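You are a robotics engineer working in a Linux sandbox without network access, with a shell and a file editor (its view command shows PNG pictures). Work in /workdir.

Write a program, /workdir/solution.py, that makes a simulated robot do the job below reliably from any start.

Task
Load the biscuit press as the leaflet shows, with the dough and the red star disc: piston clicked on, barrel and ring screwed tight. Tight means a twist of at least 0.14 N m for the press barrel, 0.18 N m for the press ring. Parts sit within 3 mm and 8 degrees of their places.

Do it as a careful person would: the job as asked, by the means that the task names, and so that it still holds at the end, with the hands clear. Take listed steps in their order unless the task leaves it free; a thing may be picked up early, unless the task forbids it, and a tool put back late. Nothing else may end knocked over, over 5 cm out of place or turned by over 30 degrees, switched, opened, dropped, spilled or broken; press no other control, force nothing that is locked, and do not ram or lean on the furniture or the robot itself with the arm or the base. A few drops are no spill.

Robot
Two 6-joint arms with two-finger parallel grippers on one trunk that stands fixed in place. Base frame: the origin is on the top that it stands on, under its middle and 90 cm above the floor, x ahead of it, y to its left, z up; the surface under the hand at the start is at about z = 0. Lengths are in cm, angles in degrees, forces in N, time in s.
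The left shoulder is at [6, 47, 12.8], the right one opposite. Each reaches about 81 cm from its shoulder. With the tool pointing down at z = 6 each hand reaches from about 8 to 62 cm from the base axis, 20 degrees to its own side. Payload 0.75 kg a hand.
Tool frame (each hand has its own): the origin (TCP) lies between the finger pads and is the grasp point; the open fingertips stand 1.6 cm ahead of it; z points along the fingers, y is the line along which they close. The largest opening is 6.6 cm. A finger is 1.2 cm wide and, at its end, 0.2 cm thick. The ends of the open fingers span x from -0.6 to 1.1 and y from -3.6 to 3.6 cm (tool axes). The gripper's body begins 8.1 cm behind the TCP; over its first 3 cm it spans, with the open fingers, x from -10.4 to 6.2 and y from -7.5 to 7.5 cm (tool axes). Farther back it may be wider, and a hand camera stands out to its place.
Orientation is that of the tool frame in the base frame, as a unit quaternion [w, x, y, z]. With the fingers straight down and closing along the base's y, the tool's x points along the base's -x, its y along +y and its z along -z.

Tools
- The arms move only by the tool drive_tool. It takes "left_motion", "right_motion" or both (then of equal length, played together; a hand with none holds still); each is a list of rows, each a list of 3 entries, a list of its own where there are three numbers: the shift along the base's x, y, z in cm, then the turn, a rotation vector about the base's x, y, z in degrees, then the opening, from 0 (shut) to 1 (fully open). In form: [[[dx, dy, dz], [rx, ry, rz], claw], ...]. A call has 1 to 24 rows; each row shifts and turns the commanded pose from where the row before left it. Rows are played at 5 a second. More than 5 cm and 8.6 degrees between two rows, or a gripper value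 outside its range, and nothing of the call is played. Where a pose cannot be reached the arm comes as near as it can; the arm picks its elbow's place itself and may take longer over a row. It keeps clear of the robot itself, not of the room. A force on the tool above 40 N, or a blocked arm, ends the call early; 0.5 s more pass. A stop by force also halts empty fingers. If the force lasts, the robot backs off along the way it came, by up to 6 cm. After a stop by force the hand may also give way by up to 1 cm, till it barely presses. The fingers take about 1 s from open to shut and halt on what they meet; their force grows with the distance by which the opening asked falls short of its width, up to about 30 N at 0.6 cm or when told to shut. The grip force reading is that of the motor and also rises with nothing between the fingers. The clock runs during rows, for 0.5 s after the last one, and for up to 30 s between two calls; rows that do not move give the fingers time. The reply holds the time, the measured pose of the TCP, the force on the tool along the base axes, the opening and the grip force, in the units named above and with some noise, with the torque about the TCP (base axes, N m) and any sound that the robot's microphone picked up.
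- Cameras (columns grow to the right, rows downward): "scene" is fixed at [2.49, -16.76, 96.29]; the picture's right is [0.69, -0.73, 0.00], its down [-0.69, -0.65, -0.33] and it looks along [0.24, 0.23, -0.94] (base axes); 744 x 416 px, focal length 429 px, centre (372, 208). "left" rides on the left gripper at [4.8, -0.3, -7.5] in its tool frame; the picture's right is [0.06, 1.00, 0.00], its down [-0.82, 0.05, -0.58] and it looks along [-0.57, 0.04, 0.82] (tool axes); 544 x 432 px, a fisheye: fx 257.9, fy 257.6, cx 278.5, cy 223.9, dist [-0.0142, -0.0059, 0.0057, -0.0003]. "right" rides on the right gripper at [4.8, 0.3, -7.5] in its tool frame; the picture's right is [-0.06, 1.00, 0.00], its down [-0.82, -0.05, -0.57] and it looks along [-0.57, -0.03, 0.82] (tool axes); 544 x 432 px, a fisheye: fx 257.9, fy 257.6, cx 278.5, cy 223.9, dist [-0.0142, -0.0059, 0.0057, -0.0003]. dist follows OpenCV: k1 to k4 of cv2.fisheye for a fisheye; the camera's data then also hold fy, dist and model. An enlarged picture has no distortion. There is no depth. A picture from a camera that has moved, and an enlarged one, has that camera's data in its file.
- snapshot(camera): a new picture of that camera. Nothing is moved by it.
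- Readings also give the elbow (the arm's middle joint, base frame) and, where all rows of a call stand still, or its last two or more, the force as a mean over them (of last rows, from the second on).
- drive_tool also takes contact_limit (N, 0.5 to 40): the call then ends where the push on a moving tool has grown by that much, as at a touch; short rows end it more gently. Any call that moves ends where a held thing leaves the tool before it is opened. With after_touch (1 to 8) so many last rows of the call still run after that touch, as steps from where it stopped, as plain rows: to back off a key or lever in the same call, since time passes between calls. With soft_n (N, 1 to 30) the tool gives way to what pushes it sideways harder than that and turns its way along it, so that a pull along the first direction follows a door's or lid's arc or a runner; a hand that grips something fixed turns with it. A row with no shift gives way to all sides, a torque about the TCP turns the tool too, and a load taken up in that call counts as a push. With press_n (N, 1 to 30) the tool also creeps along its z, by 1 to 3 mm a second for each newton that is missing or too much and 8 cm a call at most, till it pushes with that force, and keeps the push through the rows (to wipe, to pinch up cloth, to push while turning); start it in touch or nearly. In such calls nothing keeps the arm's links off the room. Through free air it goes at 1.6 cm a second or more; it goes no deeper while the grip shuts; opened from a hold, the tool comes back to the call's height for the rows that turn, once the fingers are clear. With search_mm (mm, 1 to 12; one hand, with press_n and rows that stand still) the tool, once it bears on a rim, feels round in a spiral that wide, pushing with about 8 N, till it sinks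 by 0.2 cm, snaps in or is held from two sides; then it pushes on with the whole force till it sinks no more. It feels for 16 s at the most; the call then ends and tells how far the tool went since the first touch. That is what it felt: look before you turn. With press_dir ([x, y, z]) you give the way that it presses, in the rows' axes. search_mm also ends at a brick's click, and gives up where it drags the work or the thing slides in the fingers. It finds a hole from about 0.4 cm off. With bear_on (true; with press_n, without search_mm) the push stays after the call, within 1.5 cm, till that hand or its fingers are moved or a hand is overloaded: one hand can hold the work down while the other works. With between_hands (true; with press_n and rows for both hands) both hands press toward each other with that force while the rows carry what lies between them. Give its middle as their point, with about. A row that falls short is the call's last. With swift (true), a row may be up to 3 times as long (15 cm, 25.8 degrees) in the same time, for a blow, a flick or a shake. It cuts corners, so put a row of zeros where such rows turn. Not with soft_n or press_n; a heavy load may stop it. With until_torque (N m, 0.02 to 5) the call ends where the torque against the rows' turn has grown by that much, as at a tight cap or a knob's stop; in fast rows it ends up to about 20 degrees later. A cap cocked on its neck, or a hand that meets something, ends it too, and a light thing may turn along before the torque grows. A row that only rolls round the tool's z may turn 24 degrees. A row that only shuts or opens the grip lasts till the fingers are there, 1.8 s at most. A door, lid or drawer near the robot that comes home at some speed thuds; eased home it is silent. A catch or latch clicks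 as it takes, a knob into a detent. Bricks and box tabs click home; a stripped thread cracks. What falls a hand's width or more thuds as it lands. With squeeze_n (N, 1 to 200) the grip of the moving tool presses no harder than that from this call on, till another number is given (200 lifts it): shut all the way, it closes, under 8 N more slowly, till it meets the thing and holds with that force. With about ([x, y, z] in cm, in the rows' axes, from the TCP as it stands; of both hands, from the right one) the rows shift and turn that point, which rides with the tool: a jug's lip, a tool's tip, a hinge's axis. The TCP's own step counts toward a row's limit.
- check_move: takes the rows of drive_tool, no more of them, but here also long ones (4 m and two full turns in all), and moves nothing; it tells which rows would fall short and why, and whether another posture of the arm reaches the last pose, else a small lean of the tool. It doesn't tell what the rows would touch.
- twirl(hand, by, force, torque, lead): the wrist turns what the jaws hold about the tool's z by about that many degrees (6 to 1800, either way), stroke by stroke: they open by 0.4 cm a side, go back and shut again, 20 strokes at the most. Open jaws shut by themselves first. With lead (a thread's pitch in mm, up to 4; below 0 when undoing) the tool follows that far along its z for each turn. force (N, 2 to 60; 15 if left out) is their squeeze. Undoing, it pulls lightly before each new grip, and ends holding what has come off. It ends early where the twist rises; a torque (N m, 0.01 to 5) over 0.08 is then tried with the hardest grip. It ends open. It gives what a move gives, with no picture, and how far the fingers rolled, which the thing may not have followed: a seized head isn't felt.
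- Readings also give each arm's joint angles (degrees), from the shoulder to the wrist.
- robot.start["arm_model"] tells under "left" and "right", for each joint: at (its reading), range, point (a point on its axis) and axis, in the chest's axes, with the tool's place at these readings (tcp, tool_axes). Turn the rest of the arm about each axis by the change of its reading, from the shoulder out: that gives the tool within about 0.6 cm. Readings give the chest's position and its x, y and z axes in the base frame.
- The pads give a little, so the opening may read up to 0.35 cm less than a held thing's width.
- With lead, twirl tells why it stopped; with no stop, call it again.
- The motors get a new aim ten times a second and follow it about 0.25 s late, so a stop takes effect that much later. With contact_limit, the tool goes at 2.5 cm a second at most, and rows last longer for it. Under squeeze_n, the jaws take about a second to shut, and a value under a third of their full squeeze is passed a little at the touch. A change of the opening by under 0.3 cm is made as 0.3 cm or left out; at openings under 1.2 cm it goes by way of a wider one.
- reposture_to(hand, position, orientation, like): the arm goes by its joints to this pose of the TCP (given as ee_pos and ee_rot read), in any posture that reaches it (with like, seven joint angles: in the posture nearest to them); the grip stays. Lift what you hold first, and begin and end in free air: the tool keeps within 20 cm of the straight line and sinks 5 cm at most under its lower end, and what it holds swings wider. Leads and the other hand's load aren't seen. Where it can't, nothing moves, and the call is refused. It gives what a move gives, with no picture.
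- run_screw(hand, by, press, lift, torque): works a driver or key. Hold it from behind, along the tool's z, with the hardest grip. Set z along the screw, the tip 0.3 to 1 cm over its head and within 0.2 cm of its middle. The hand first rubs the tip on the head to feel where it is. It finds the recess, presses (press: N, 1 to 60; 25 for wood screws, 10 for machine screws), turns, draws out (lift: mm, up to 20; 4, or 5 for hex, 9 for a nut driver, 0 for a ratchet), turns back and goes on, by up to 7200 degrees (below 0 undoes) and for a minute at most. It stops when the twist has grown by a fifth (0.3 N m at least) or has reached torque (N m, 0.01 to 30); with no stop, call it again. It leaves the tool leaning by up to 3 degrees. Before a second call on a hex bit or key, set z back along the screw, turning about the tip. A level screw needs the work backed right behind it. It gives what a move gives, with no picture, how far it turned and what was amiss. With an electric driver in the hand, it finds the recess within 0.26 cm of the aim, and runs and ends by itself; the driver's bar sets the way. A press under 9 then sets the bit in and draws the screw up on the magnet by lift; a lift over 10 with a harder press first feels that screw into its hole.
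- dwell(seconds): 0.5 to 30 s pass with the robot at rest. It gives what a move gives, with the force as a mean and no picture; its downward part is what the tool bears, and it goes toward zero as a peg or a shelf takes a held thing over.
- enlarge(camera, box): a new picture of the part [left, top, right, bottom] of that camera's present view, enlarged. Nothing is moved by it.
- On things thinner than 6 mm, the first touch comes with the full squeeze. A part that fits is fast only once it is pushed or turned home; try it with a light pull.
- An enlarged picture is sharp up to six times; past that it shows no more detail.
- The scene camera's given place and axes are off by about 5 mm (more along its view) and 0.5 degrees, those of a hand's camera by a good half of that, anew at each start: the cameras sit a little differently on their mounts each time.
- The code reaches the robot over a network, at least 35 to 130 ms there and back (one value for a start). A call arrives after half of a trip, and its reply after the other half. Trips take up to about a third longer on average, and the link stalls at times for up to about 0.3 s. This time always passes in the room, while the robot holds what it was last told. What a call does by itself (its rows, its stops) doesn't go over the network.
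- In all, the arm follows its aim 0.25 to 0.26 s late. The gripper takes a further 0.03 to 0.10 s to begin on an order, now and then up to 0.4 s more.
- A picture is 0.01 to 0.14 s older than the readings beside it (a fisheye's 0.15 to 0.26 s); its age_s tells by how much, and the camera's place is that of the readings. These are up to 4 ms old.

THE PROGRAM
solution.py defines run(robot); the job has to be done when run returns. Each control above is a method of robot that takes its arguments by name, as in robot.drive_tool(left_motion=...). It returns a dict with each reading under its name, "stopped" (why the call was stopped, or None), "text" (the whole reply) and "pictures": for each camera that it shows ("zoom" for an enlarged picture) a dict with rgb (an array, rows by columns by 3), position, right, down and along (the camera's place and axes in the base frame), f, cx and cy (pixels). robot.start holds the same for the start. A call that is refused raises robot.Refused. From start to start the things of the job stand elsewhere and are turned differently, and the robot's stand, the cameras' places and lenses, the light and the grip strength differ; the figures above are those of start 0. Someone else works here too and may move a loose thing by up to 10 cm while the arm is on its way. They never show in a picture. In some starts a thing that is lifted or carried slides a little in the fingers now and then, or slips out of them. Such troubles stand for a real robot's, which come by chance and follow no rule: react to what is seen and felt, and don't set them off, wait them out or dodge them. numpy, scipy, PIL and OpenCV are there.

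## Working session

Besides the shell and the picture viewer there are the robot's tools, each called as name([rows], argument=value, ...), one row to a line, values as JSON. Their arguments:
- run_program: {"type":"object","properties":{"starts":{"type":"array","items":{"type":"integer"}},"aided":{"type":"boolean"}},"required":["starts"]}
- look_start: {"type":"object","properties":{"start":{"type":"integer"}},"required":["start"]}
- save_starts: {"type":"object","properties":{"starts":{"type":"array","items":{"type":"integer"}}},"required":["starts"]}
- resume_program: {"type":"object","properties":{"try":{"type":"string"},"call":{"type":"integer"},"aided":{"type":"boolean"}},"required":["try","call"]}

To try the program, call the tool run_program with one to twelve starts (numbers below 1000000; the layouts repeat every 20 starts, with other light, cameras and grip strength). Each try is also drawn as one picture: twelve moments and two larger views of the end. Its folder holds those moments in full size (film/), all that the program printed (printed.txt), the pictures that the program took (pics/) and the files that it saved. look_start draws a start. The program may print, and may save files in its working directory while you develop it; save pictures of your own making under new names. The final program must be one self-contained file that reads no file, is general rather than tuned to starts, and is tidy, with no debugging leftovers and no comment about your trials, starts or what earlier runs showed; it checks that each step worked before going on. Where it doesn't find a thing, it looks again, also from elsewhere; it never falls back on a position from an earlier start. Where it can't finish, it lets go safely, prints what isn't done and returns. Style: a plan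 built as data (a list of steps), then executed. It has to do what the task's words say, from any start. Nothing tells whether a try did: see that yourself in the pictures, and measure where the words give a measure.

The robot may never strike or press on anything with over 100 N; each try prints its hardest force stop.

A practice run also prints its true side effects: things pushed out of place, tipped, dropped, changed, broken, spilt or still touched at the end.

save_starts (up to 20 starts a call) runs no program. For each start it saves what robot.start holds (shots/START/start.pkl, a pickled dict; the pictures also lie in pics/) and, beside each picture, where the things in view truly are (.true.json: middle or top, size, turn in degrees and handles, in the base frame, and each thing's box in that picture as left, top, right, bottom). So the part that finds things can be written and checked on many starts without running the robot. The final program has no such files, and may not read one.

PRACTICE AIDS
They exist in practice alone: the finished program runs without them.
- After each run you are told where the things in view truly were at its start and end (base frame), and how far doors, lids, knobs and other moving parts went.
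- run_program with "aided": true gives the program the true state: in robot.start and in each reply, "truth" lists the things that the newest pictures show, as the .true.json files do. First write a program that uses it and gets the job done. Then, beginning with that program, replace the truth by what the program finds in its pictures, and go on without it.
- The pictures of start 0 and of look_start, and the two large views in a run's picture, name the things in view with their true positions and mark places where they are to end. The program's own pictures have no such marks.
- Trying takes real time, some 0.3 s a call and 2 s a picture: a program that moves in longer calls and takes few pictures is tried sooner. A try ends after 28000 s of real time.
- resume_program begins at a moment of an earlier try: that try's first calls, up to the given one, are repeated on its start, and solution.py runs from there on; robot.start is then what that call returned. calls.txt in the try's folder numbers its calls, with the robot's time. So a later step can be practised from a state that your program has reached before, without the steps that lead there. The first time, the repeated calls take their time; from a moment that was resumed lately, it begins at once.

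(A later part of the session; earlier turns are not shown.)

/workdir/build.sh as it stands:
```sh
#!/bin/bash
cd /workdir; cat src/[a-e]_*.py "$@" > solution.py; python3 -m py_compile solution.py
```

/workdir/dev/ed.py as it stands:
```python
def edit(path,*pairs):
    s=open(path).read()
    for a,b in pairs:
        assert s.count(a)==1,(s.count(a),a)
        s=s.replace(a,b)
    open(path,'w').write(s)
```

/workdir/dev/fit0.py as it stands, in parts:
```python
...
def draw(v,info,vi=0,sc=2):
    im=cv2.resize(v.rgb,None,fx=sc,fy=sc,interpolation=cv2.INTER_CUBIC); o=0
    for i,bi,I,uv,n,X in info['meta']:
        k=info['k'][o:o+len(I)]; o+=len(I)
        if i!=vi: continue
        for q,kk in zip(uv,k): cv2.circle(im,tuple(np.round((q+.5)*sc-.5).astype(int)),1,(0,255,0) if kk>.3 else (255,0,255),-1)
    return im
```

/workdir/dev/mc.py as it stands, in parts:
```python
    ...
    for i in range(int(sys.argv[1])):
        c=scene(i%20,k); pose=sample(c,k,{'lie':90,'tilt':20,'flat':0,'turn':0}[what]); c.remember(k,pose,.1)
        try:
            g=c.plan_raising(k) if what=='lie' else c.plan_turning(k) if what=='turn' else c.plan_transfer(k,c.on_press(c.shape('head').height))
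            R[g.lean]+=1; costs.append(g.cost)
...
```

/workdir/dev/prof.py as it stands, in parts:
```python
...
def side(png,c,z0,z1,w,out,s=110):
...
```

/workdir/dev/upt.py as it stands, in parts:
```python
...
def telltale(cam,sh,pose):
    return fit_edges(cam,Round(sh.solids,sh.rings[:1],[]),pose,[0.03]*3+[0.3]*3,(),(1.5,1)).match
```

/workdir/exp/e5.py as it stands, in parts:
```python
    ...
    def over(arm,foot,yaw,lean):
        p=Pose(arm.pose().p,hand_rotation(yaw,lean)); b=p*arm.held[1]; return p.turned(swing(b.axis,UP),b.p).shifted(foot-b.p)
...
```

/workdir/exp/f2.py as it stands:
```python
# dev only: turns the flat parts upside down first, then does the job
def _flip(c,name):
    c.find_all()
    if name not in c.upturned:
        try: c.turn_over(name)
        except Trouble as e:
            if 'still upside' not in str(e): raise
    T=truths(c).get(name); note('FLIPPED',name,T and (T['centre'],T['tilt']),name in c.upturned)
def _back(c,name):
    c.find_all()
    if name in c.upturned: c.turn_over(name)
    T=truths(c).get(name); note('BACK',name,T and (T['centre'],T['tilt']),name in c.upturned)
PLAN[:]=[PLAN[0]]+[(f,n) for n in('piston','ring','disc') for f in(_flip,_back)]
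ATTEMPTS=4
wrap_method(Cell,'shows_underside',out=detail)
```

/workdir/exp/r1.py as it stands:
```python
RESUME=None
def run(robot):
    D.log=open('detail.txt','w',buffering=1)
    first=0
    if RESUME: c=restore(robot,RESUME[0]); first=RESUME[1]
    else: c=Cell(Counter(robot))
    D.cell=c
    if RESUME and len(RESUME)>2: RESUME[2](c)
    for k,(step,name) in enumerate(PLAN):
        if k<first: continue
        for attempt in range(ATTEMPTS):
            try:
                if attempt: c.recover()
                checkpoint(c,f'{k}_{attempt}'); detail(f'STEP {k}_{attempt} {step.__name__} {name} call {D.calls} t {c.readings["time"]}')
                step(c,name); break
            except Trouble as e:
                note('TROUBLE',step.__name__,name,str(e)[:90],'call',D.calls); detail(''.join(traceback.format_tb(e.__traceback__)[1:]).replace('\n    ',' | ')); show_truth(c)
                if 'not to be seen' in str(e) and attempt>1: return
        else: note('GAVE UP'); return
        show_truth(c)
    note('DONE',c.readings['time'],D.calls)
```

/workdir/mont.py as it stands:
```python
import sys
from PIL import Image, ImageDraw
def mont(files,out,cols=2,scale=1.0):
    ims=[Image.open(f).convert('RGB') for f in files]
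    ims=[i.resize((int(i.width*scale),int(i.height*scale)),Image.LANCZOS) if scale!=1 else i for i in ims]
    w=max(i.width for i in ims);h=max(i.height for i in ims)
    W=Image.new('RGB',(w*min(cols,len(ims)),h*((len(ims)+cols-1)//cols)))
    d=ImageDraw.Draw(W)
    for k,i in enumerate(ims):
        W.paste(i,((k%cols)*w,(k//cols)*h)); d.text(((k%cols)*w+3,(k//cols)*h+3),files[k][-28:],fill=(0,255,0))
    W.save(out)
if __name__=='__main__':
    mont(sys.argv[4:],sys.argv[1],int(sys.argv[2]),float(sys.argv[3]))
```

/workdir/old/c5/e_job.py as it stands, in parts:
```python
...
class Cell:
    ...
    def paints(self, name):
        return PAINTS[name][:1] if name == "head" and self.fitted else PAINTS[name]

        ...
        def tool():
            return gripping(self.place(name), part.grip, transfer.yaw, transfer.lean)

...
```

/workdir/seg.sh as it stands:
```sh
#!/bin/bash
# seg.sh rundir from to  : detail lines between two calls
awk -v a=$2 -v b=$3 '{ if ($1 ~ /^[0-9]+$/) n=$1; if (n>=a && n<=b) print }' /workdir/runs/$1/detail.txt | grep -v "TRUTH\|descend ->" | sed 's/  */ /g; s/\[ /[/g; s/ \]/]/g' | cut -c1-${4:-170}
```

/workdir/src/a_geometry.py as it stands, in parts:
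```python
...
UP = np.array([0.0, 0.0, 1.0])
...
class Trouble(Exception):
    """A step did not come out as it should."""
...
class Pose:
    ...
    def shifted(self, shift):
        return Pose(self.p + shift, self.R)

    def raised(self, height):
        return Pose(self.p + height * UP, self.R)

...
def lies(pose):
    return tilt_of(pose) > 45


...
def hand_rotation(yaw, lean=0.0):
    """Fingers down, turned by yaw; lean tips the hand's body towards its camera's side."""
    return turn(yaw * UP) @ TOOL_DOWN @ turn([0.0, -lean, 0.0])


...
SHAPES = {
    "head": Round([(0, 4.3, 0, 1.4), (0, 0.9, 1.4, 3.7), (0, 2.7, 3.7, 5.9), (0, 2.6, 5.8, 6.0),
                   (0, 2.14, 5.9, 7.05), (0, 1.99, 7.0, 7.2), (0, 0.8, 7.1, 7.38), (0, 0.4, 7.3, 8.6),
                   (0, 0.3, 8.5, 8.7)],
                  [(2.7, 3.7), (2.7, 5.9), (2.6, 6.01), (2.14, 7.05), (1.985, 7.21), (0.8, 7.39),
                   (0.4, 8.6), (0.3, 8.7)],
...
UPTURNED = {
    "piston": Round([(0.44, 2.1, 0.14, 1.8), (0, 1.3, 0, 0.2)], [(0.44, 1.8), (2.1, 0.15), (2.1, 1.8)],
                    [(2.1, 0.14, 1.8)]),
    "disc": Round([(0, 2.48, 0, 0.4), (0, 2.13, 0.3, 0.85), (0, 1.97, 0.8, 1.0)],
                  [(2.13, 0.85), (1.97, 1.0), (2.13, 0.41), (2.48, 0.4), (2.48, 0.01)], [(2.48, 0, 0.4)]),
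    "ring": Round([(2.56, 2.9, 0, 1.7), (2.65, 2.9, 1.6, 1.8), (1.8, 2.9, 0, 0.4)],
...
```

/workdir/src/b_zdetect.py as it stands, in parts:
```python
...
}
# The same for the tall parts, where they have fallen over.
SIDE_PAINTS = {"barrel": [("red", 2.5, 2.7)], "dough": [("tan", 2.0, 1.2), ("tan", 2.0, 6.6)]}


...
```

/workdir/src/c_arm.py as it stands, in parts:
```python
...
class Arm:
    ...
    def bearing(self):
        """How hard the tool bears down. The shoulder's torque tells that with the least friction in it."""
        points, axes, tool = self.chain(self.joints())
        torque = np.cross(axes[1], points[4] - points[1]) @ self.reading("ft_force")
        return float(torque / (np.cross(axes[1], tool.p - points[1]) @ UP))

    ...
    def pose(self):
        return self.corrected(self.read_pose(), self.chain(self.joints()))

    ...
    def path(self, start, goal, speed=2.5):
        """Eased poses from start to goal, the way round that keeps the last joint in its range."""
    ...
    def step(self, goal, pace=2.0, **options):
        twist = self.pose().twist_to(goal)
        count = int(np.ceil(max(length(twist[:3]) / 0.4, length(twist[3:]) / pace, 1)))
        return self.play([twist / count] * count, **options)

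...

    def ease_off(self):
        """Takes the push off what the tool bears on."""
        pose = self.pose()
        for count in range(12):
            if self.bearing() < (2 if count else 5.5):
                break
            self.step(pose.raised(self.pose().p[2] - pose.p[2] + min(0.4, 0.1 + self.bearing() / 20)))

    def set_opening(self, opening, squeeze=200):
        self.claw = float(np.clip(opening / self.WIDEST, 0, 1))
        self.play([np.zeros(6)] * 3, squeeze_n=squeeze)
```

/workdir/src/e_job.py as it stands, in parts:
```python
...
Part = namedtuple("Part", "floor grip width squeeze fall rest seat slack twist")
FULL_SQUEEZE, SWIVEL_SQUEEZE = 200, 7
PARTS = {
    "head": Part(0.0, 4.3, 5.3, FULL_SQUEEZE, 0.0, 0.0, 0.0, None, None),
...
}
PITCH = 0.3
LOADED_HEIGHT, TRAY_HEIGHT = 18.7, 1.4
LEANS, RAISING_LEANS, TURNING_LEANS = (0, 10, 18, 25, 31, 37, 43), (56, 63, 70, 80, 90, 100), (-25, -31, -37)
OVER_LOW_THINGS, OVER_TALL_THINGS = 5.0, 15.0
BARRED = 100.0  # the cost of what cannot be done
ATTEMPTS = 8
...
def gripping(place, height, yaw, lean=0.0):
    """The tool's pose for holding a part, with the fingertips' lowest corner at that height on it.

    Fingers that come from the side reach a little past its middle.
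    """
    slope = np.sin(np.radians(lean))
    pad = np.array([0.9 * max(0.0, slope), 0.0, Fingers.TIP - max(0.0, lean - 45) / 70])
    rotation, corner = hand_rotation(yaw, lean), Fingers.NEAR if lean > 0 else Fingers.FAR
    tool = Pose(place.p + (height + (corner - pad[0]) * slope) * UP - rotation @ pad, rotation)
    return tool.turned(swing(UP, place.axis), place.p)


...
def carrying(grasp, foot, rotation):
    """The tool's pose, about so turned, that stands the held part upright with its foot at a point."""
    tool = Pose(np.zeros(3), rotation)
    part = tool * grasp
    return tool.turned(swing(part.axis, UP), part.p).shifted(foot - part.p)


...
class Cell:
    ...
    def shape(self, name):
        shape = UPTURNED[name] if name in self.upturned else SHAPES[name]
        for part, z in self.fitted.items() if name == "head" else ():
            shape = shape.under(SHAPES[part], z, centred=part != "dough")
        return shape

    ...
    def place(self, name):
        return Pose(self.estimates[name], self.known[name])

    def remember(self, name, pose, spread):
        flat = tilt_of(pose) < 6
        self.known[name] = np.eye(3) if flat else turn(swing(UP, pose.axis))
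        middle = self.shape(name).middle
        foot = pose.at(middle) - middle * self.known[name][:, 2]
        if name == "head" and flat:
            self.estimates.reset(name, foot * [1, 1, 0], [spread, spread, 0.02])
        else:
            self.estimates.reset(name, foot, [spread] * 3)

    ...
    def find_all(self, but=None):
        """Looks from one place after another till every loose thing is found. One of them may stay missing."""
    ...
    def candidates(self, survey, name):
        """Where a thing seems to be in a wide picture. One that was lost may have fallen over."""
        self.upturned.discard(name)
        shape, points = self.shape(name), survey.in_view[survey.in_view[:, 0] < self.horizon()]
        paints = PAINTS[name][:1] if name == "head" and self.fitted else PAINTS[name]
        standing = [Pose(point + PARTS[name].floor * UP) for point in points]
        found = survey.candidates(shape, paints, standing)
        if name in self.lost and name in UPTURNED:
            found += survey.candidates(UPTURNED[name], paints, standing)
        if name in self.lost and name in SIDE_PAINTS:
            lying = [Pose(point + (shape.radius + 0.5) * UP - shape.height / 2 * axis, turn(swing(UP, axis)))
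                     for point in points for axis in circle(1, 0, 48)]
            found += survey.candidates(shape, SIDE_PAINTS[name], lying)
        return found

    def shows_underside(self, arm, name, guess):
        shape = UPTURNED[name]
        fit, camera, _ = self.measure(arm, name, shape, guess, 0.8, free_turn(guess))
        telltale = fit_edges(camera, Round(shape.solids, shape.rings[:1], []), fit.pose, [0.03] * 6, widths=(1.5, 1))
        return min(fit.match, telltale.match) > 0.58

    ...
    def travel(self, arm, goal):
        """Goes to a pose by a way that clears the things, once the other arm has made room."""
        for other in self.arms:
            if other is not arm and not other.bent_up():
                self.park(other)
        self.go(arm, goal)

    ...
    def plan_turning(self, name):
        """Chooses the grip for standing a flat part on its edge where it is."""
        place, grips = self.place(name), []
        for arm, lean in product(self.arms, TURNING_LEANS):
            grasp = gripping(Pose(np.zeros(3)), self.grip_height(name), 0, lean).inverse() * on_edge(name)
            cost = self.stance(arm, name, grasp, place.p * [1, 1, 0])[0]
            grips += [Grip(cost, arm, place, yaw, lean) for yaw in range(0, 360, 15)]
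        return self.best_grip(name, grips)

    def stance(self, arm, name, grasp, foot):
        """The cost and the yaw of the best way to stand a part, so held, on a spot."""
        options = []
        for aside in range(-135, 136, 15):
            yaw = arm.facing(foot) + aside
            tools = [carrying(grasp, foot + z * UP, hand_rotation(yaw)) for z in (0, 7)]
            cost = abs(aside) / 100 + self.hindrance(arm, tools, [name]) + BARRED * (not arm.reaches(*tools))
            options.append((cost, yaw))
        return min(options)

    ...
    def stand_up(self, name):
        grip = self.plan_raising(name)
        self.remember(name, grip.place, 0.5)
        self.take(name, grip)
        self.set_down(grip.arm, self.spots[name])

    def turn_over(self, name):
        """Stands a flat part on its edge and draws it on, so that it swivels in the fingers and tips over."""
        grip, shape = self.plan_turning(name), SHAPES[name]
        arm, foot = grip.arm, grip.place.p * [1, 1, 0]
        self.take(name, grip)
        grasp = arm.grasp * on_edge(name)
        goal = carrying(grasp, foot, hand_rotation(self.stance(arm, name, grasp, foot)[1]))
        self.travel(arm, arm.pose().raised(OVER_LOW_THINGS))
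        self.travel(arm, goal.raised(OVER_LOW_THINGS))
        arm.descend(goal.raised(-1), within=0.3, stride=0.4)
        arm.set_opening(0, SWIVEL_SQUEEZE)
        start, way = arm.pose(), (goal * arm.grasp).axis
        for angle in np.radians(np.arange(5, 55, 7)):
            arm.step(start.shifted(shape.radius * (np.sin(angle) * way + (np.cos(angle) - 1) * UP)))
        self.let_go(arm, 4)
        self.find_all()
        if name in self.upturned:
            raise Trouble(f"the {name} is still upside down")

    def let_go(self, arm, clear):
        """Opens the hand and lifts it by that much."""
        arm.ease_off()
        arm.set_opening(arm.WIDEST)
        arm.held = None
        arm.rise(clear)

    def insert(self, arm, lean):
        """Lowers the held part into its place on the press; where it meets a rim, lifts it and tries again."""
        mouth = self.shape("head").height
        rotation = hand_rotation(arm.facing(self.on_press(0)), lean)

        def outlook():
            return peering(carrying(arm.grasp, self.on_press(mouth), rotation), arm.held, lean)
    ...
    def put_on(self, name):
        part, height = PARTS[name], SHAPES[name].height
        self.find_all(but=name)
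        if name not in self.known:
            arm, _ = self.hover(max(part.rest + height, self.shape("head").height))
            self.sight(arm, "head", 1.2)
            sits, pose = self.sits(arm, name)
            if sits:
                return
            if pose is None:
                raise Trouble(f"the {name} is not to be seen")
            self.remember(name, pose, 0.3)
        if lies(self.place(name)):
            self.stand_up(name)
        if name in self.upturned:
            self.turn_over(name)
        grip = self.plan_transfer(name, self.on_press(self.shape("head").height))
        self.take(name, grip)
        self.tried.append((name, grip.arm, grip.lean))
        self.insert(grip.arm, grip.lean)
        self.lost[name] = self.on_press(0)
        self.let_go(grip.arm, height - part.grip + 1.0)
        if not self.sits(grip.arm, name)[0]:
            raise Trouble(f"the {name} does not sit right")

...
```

View /workdir/runs/039_start1045/film.png

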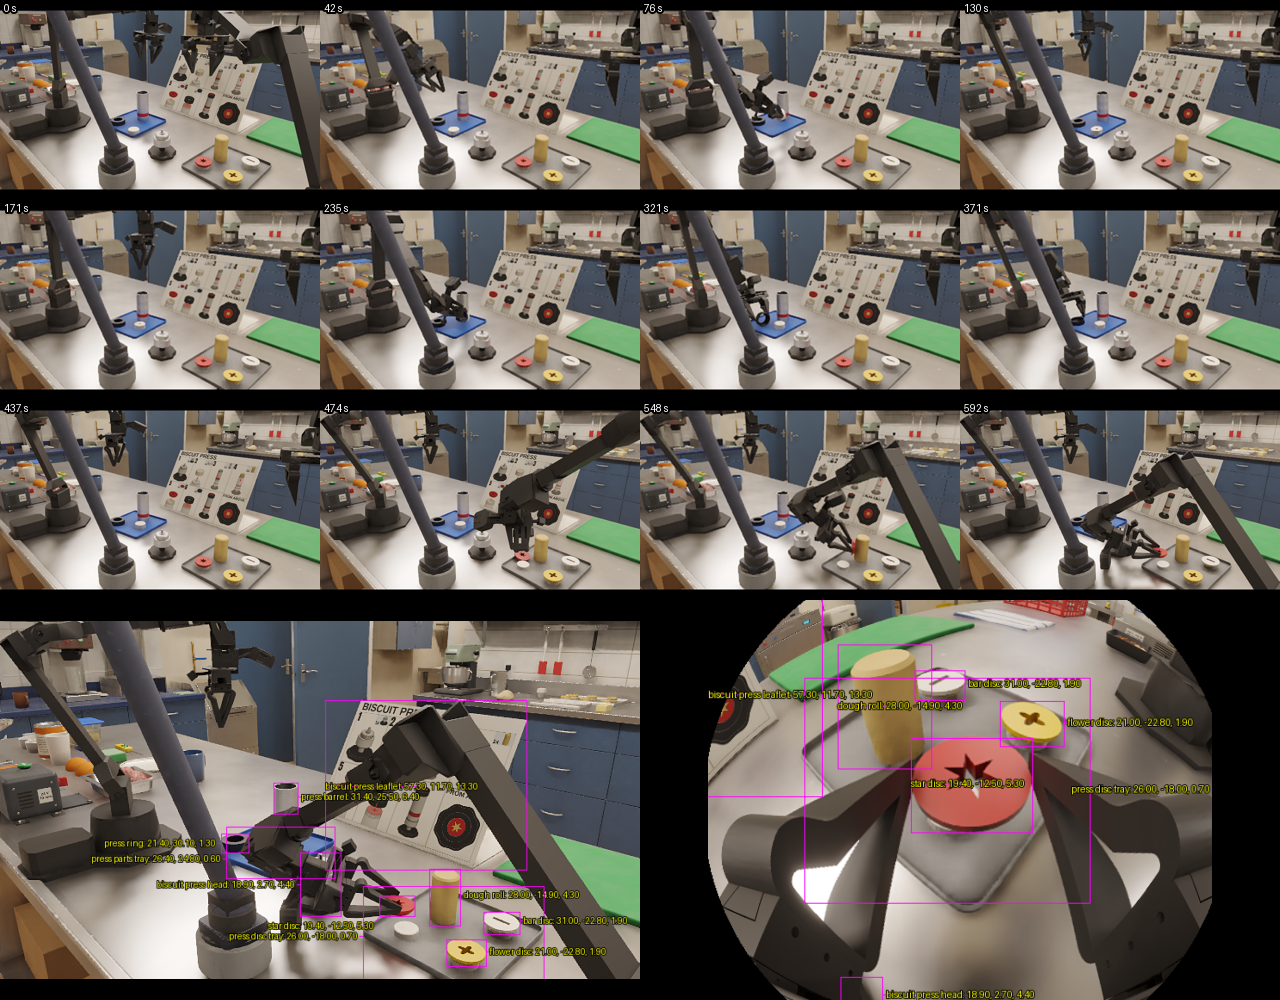

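```bash
cd /workdir && ./seg.sh 039_start1048 30 112 170 | grep -v "stance\|go.move\|rise\|File" | head -90; python3 mont.py /tmp/m.png 4 0.6 runs/039_start1048/o01[0-5]*.jpg runs/039_start1042/o021*.jpg runs/039_start1048/film/*_03* 2>&1 | tail -1; ls runs/039_start1048/film
```

```text
 31 take.move l n11 t43 [32.06 7.9 5.86] lean [-33.8 9.37] roll 92 N 3.8 T 0.07 w 6.60 g 0
 32 take.descend l n3 t44 [32. 7.94 4.84] lean [-33.51 8.8] roll 92 N 1.9 T -0.05 w 6.60 g 0
 33 take.descend l n2 t45 [32.05 7.75 4.51] lean [-33.4 9.1] roll 92 N 4.0 T 0.06 w 6.60 g 0
 34 take.descend l n1 t46 [32.03 7.73 4.32] lean [-33.3 9.19] roll 91 N 2.1 T -0.08 w 6.60 g 0
 35 take.descend l n1 t47 [32.05 7.96 4.08] lean [-33.46 8.94] roll 90 N 2.8 T 0.04 w 6.60 g 0
 36 take.descend l n1 t48 [32.02 8.04 3.76] lean [-33.31 8.61] roll 90 N 2.3 T -0.03 w 6.60 g 0
 [12] sight mid [33.01 7.76 1.02] moved [0.08 0.08 -0.26] tilt [0.78 -0.37] match 0.96 seen 1.00
 38 take.descend l n2 t49 [32.04 8.27 3.71] lean [-33.42 9.08] roll 90 N 3.5 T 0.06 w 6.60 g 0
 39 take.descend l n2 t50 [31.97 8.37 3.15] lean [-33.17 8.73] roll 90 N 3.5 T 0.00 w 6.60 g 0
 40 take.descend l n1 t50 [32. 8.23 3.03] lean [-33.22 9.17] roll 88 N 3.6 T 0.05 w 6.60 g 0
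 41 take.descend l n1 t51 [32.08 8.27 2.73] lean [-33.49 8.9] roll 88 N 2.8 T 0.05 w 6.60 g 0
 42 take.descend l n1 t52 [31.98 8.35 2.6] lean [-33.3 8.77] roll 88 N 1.0 T -0.01 w 6.60 g 0
 43 take.set_opening l n3 t58 [31.91 8.27 2.61] lean [-33.28 8.95] roll 88 N 2.5 T 0.18 w 4.34 g 32
TROUBLE _flip piston the fingers met something at the piston call 43

 45 let_go.set_opening l n3 t60 [31.91 8.28 2.6] lean [-33.3 8.77] roll 88 N 2.4 T 0.11 w 6.60 g 0
STEP 1_1 _flip piston call 54 t 68.3
 best_grip piston -> right yaw 270 lean -37 cost 18.5
 [13] sight mid [33.65 8.44 1.38] moved [0.76 0.37 0.12] tilt [-1.2 0.19] match 0.85 seen 1.00
 65 take.move r n11 t94 [33.29 6.9 5.06] lean [0.15 -34.12] roll 126 N 3.4 T -0.02 w 6.60 g 0
 66 take.descend r n3 t96 [33.21 7.47 4.51] lean [0.2 -34.33] roll 125 N 3.4 T -0.03 w 6.60 g 0
 67 take.descend r n1 t96 [33.45 7.6 4.38] lean [-0.37 -34.53] roll 125 N 3.9 T 0.10 w 6.60 g 0
 68 take.descend r n1 t97 [33.34 7.74 4.32] lean [-0.11 -34.93] roll 124 N 2.6 T 0.08 w 6.60 g 0
 69 take.descend r n2 t98 [33.26 7.43 3.79] lean [0.05 -34.46] roll 124 N 1.7 T -0.06 w 6.60 g 0
 [14] sight mid [33.45 8.47 1.14] moved [0.15 0.04 -0.17] tilt [-0.17 0.03] match 0.97 seen 1.00
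 71 take.descend r n2 t99 [33.14 7.29 3.37] lean [0.02 -34.21] roll 123 N 2.9 T 0.01 w 6.60 g 0
 72 take.descend r n2 t100 [33.25 7.44 3.02] lean [0.21 -34.29] roll 122 N 2.9 T 0.08 w 6.60 g 0
 73 take.descend r n1 t101 [33.45 7.52 2.8] lean [0.25 -34.69] roll 121 N 3.9 T 0.12 w 6.60 g 0
 74 take.descend r n1 t102 [33.63 7.54 2.81] lean [-0.41 -34.74] roll 122 N 0.8 T -0.03 w 6.60 g 0
 75 take.descend r n1 t103 [33.39 7.5 2.66] lean [-0.18 -34.35] roll 122 N 0.1 T -0.08 w 6.60 g 0
 76 take.set_opening r n3 t104 [33.32 7.43 2.6] lean [0.07 -34.35] roll 122 N 0.9 T 0.09 w 4.12 g 33
 [15] check_grip mid [33.3 8.46 2.68] moved [-0.02 -0.05 -0.01] tilt [-1.06 -1.14] match 0.93 seen 0.89
 89 turn_over.descend r n2 t123 [34.11 9.12 7.74] lean [-38.28 -25.95] roll 84 N 3.5 T 0.01 w 4.12 g 33 foot [35.9 10.35 6.8]
 90 turn_over.descend r n2 t124 [34.29 9.05 7.28] lean [-38.28 -25.78] roll 84 N 3.8 T -0.11 w 4.12 g 33 foot [36.08 10.27 6.33]
 91 turn_over.descend r n2 t125 [34.4 9.07 6.83] lean [-38.58 -25.87] roll 86 N 3.6 T -0.07 w 4.12 g 33 foot [36.2 10.29 5.91]
 92 turn_over.descend r n2 t126 [34.41 8.96 6.44] lean [-38.66 -25.79] roll 88 N 3.5 T -0.06 w 4.12 g 33 foot [36.21 10.18 5.51]
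 93 turn_over.descend r n2 t127 [34.3 9.05 6.] lean [-38.31 -26.02] roll 88 N 3.3 T -0.10 w 4.12 g 33 foot [36.09 10.28 5.06]
 94 turn_over.descend r n2 t128 [34.33 9.02 5.47] lean [-38.35 -25.87] roll 89 N 3.5 T -0.08 w 4.12 g 33 foot [36.12 10.25 4.53]
 95 turn_over.descend r n2 t129 [34.32 9.04 5.14] lean [-38.4 -25.87] roll 89 N 3.2 T -0.09 w 4.12 g 33 foot [36.11 10.27 4.21]
 96 turn_over.descend r n2 t130 [34.32 9.13 4.85] lean [-38.62 -26.07] roll 92 N 3.0 T -0.12 w 4.12 g 32 foot [36.12 10.36 3.93]
 97 turn_over.descend r n2 t130 [34.12 9.23 4.48] lean [-38.09 -26.49] roll 91 N 2.9 T 0.08 w 4.12 g 33 foot [35.9 10.48 3.55]
 98 turn_over.descend r n2 t132 [34.2 8.99 3.88] lean [-38.23 -25.85] roll 92 N 2.4 T 0.07 w 4.12 g 32 foot [35.99 10.22 2.94]
 99 turn_over.descend r n2 t133 [34.25 8.99 3.45] lean [-38.41 -25.72] roll 94 N 3.2 T -0.12 w 4.12 g 32 foot [36.05 10.21 2.5]
 100 turn_over.descend r n2 t134 [34.38 9.16 3.36] lean [-38.62 -26.24] roll 95 N 4.2 T -0.09 w 4.12 g 33 foot [36.18 10.4 2.45]
 101 turn_over.descend r n2 t135 [34.39 9.18 3.36] lean [-38.59 -26.43] roll 95 N 4.7 T 0.06 w 4.12 g 33 foot [36.18 10.43 2.45]
 102 turn_over.descend r n2 t136 [34.41 9.16 3.36] lean [-38.5 -26.19] roll 95 N 5.9 T 0.09 w 4.12 g 32 foot [36.21 10.39 2.44]
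 103 turn_over.descend r n2 t137 [34.41 9.17 3.35] lean [-38.4 -25.97] roll 94 N 7.6 T 0.07 w 4.12 g 32 foot [36.2 10.4 2.42]
 104 turn_over.descend r n2 t138 [34.44 9.19 3.35] lean [-38.72 -26.1] roll 95 N 10.5 T -0.06 w 4.12 g 34 foot [36.24 10.42 2.44]
 105 turn_over.set_opening r n3 t139 [34.25 9.1 2.71] lean [-38.28 -25.97] roll 95 N 6.2 T 0.07 w 4.08 g 5 foot [36.04 10.33 1.77]
 106 _flip.turn_over r n1 t140 [34.1 8.89 2.36] lean [-38.2 -25.7] roll 96 N 5.6 T -0.09 w 4.09 g 6 foot [35.89 10.11 1.41]
 107 _flip.turn_over r n1 t140 [33.84 8.71 2.03] lean [-38.12 -25.6] roll 96 N 2.3 T -0.04 w 4.08 g 5 foot [35.63 9.93 1.07]
 108 _flip.turn_over r n2 t141 [33.79 8.65 1.99] lean [-38.37 -25.48] roll 97 N -1.6 T 0.10 w 4.05 g 4 foot [35.59 9.86 1.04]
 109 _flip.turn_over r n2 t143 [33.53 8.28 2.02] lean [-38.41 -25.53] roll 99 N -2.9 T 0.07 w 4.04 g 6 foot [35.32 9.5 1.07]
 110 _flip.turn_over r n2 t144 [33.48 8.23 2.02] lean [-38.39 -25.47] roll 99 N -3.6 T 0.03 w 4.04 g 6 foot [35.28 9.44 1.07]
 111 _flip.turn_over r n2 t145 [33.35 8.19 2.06] lean [-38.25 -25.89] roll 100 N -5.1 T 0.00 w 4.04 g 6 foot [35.14 9.42 1.12]
 112 _flip.turn_over r n1 t146 [33.05 8.17 2.05] lean [-38.19 -26.06] roll 101 N -5.1 T 0.03 w 4.04 g 7 foot [34.84 9.4 1.11]
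FileNotFoundError: [Errno 2] No such file or directory: 'runs/039_start1048/film/*_03*'
00_0s.png
01_21s.png
02_58s.png
03_76s.png
04_100s.png
05_145s.png
06_187s.png
07_263s.png
08_328s.png
09_373s.png
10_508s.png
11_508s.png
```

View /workdir/runs/039_start1048/film.png

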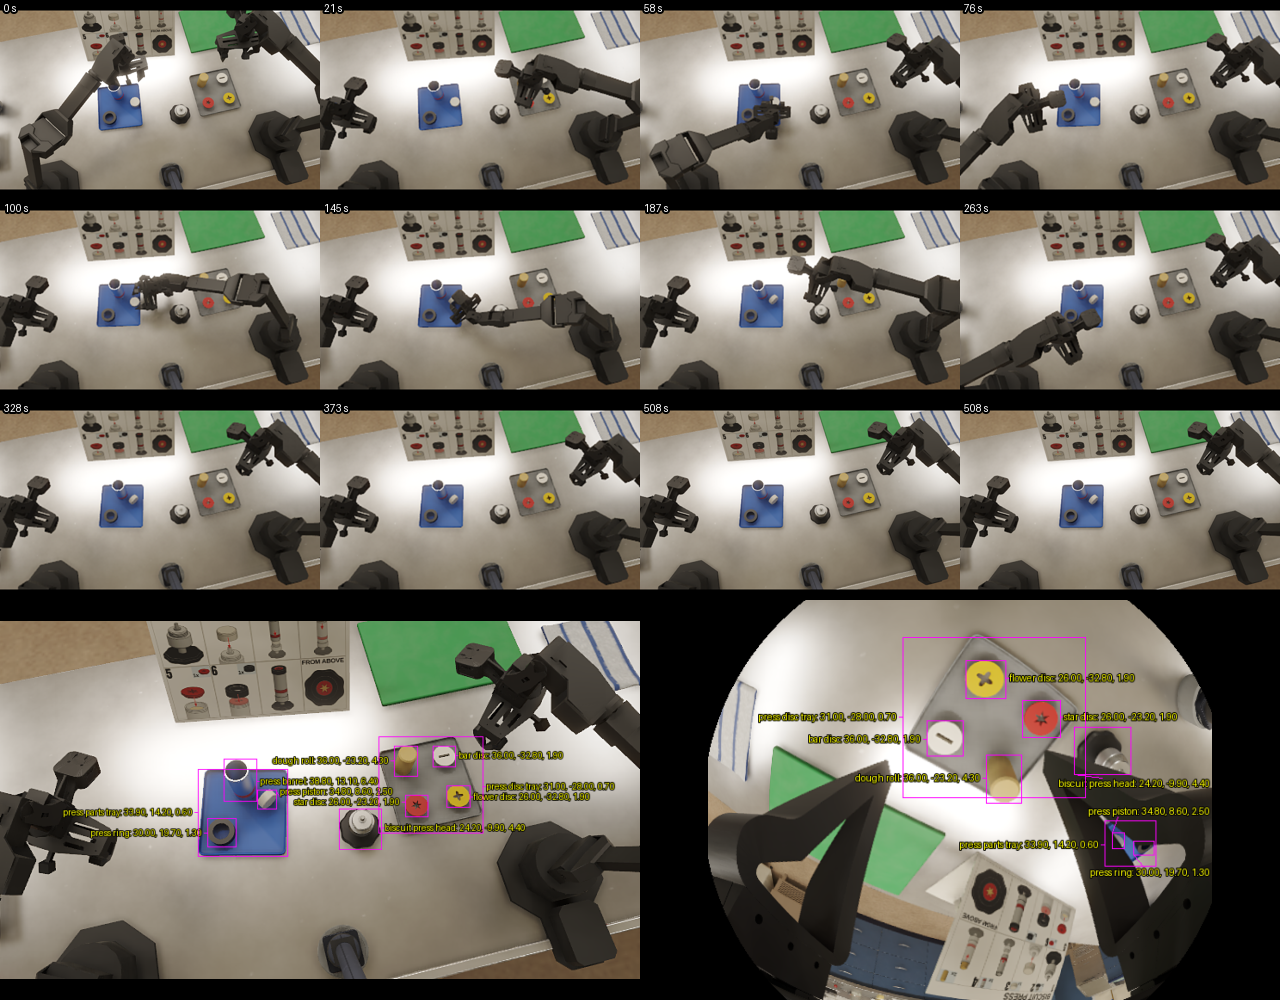

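```bash
cd /workdir && python3 - <<'E'
import sys; sys.path.insert(0,'dev'); from ed import edit
edit('src/b_zdetect.py',
('''# The same for the tall parts, where they have fallen over.
SIDE_PAINTS = {"barrel": [("red", 2.5, 2.7)], "dough": [("tan", 2.0, 1.2), ("tan", 2.0, 6.6)]}
''','''# The same for parts that have fallen on their side.
SIDE_PAINTS = {
    "piston": [("pale", 2.1, 0.9)],
    "barrel": [("red", 2.5, 2.7)],
    "dough": [("tan", 2.0, 1.2), ("tan", 2.0, 6.6)],
    "ring": [("dark", 2.9, 0.9)],
}
'''))
edit('src/e_job.py',
('''survey.candidates(UPTURNED[name], paints, standing)''','''survey.candidates(UPTURNED[name], paints[-1:], standing)'''),
('''        return min(fit.match, telltale.match) > 0.58''','''        return fit.match > 0.58 and telltale.match > 0.3'''),
('''Fingers.TIP - max(0.0, lean - 45) / 70])''','''Fingers.TIP - max(0.0, abs(lean) - 45) / 70])'''),
('''LEANS, RAISING_LEANS, TURNING_LEANS = (0, 10, 18, 25, 31, 37, 43), (56, 63, 70, 80, 90, 100), (-25, -31, -37)
''','''LEANS = (0, 10, 18, 25, 31, 37, 43)
RAISING_LEANS, TURNING_LEANS = (56, 63, 70, 80, 90, 100), (-25, -31, -37, -65, -90)
'''),
('''            cost = self.stance(arm, name, grasp, place.p * [1, 1, 0])[0]
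''','''            cost = self.stance(arm, name, grasp, place.p * [1, 1, 0], DRAG)[0]
'''),
('''    def stance(self, arm, name, grasp, foot):
        """The cost and the yaw of the best way to stand a part, so held, on a spot."""''','''    def stance(self, arm, name, grasp, foot, drag=0.0):
        """The cost and the yaw of the best way to stand a part, so held, on a spot and to draw it on from there."""'''),
('''            tools = [carrying(grasp, foot + z * UP, hand_rotation(yaw)) for z in (0, 7)]
''','''            tool = carrying(grasp, foot, hand_rotation(yaw))
            tools = tool, tool.raised(7), tool.shifted(-drag * (tool * grasp).R[:, 0])
'''),
('''        grip, shape = self.plan_turning(name), SHAPES[name]
''','''        grip = self.plan_turning(name)
'''),
('''hand_rotation(self.stance(arm, name, grasp, foot)[1]))
        self.travel(arm, arm.pose()''','''hand_rotation(self.stance(arm, name, grasp, foot, DRAG)[1]))
        self.travel(arm, arm.pose()'''),
('''        arm.set_opening(0, SWIVEL_SQUEEZE)
        start, way = arm.pose(), (goal * arm.grasp).axis
        for angle in np.radians(np.arange(5, 55, 7)):
            arm.step(start.shifted(shape.radius * (np.sin(angle) * way + (np.cos(angle) - 1) * UP)))
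        self.let_go(arm, 4)
        self.find_all()
        if name in self.upturned:
            raise Trouble(f"the {name} is still upside down")
''','''        arm.held = None
        arm.ease_off()
        arm.set_opening(0, SWIVEL_SQUEEZE)
        arm.draw(DRAG * (goal * arm.grasp).axis, 8.0)
        self.let_go(arm, 4)
        self.find_all()
        if self.overturned(name):
            raise Trouble(f"the {name} is not the right way up")
'''),
('''        if lies(self.place(name)):
            self.stand_up(name)
        if name in self.upturned:
            self.turn_over(name)
''','''        if self.overturned(name):
            (self.turn_over if name in UPTURNED else self.stand_up)(name)
'''),
('''    def remember(self, name, pose, spread):
''','''    def overturned(self, name):
        return name in self.upturned or lies(self.place(name))

    def remember(self, name, pose, spread):
'''),
('''FULL_SQUEEZE, SWIVEL_SQUEEZE = 200, 7
''','''FULL_SQUEEZE, SWIVEL_SQUEEZE = 200, 9
'''),
('''PITCH = 0.3
''','''PITCH = 0.3
DRAG = 2.3  # how far a flat part on its edge is drawn to tip it over
'''))
edit('src/c_arm.py',
('''    def ease_off(self):
''','''    def draw(self, shift, force):
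        """Goes along a level line in small steps, bearing down with about a force."""
        start = self.pose()
        for share in np.linspace(0.1, 1, 10):
            height = self.pose().p[2] - start.p[2] + np.clip((self.bearing() - force) / 16, -0.25, 0.2)
            self.step(start.shifted(share * shift).raised(max(height, -1.2)))

    def ease_off(self):
'''))
edit('exp/f2.py',("if 'still upside' not in str(e)","if 'right way up' not in str(e)"),("    if name in c.upturned: c.turn_over(name)","    if c.overturned(name): c.turn_over(name)"))
E
./build.sh exp/dbg.py exp/f2.py exp/r1.py; grep -n "STEP\|FLIP" runs/039_start1048/detail.txt; python3 dev/mc.py 40 ring:turn disc:turn piston:turn | grep -v "  none"; cat > /tmp/t.py <<'E'
import re
s=open('/workdir/dev/mc.py').read().replace("'turn':0}","'turn':0,'edge':90}").replace("if what=='turn'","if what in('turn','edge')"); open('/workdir/dev/mc.py','w').write(s)
E
python3 /tmp/t.py; python3 dev/mc.py 40 ring:edge piston:edge | grep -v "  none"
```

```text
1:STEP 0_0 calibrate cameras call 0 t 0.0
13:STEP 1_0 _flip piston call 6 t 6.5
88:STEP 1_1 _flip piston call 54 t 68.3
354:STEP 1_2 _flip piston call 252 t 327.9
ring:turn {-37: 38, 'none': 2} cost [ 8. 13. 19.] 1.3s each
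disc:turn {-37: 35, 'none': 5} cost [12. 14. 18.] 1.1s each
piston:turn {-37: 30, 'none': 10} cost [15. 23. 27.] 0.9s each
ring:edge {-90: 22, -65: 11, -37: 2, 'none': 5} cost [11. 18. 35.] 1.3s each
piston:edge {-65: 19, -90: 21} cost [13. 23. 31.] 0.8s each
```

```bash
cd /workdir && sed "s|^RESUME=None|RESUME=('/workdir/runs/039_start1048/ck_1_2.pkl',1)|" exp/r1.py > /tmp/r1.py && ./build.sh exp/dbg.py exp/f2.py /tmp/r1.py && sed -n 250,254p runs/039_start1048/calls.txt
```

```text
250 330.9 s enlarge
251 332.0 s snapshot
252 332.1 s snapshot
253 333.4 s drive_tool
254 334.4 s drive_tool
```

resume_program(try="039_start1048", call=252, aided=true)

```text
start 1048: the program ran to its end; ended at 495 s after 122 calls; force stops 0; side effects: none; picture: runs/040_start1048/film.png
truly, at the start (base frame, cm): biscuit press head middle [24.2, -9.9, 4.4], turned 41.0 degrees; dough roll middle [36.0, -23.2, 4.3], turned -90.0 degrees; star disc middle [26.0, -23.2, 1.9], turned -90.0 degrees; press piston middle [33.9, 8.2, 1.3], turned 35.0 degrees; press barrel middle [38.8, 14.8, 6.4], turned -96.0 degrees; press ring middle [29.3, 20.3, 1.3], turned -96.0 degrees; press parts tray middle [33.8, 15.3, 0.6], turned -96.0 degrees; bar disc middle [36.0, -32.8, 1.9], turned -90.0 degrees; flower disc middle [26.0, -32.8, 1.9], turned -90.0 degrees; press disc tray middle [31.0, -28.0, 0.7], turned -90.0 degrees; biscuit press leaflet middle [65.9, 4.2, 13.3], turned -99.0 degrees
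truly, at the end (base frame, cm): biscuit press head middle [24.2, -9.9, 4.4], turned 41.0 degrees; dough roll middle [36.0, -23.2, 4.3], turned -90.0 degrees; star disc middle [26.0, -23.2, 1.9], turned -90.0 degrees; press piston middle [35.9, 10.3, 2.5], turned 152.0 degrees; press barrel middle [39.1, 14.0, 6.4], turned -107.0 degrees; press ring middle [30.0, 19.7, 1.3], turned -103.0 degrees; flower disc middle [26.0, -32.8, 1.9], turned -90.0 degrees; press parts tray middle [33.9, 14.1, 0.6], turned -103.0 degrees; bar disc middle [36.0, -32.8, 1.9], turned -90.0 degrees; press disc tray middle [31.0, -28.0, 0.7], turned -90.0 degrees; biscuit press leaflet middle [65.9, 4.2, 13.3], turned -99.0 degrees
   find piston: err 0.7 at [34.8, 8.6, 2.5] tilt 90
solution.py:327: RuntimeWarning: Mean of empty slice.
  return points[shown], pixels, along[:, ::-1] * [1, -1], float(shown.mean())
  ret = ret.dtype.type(ret / rcount)
   find piston: err 0.6 at [35.9, 10.3, 2.5] tilt 90
FLIPPED piston ([35.9, 10.3, 2.5], 90) False
TROUBLE _back piston no way to take the piston and bring it to its place call 370
TROUBLE _back piston no way to take the piston and bring it to its place call 371
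TROUBLE _back piston no way to take the piston and bring it to its place call 372
TROUBLE _back piston no way to take the piston and bring it to its place call 373
GAVE UP
```

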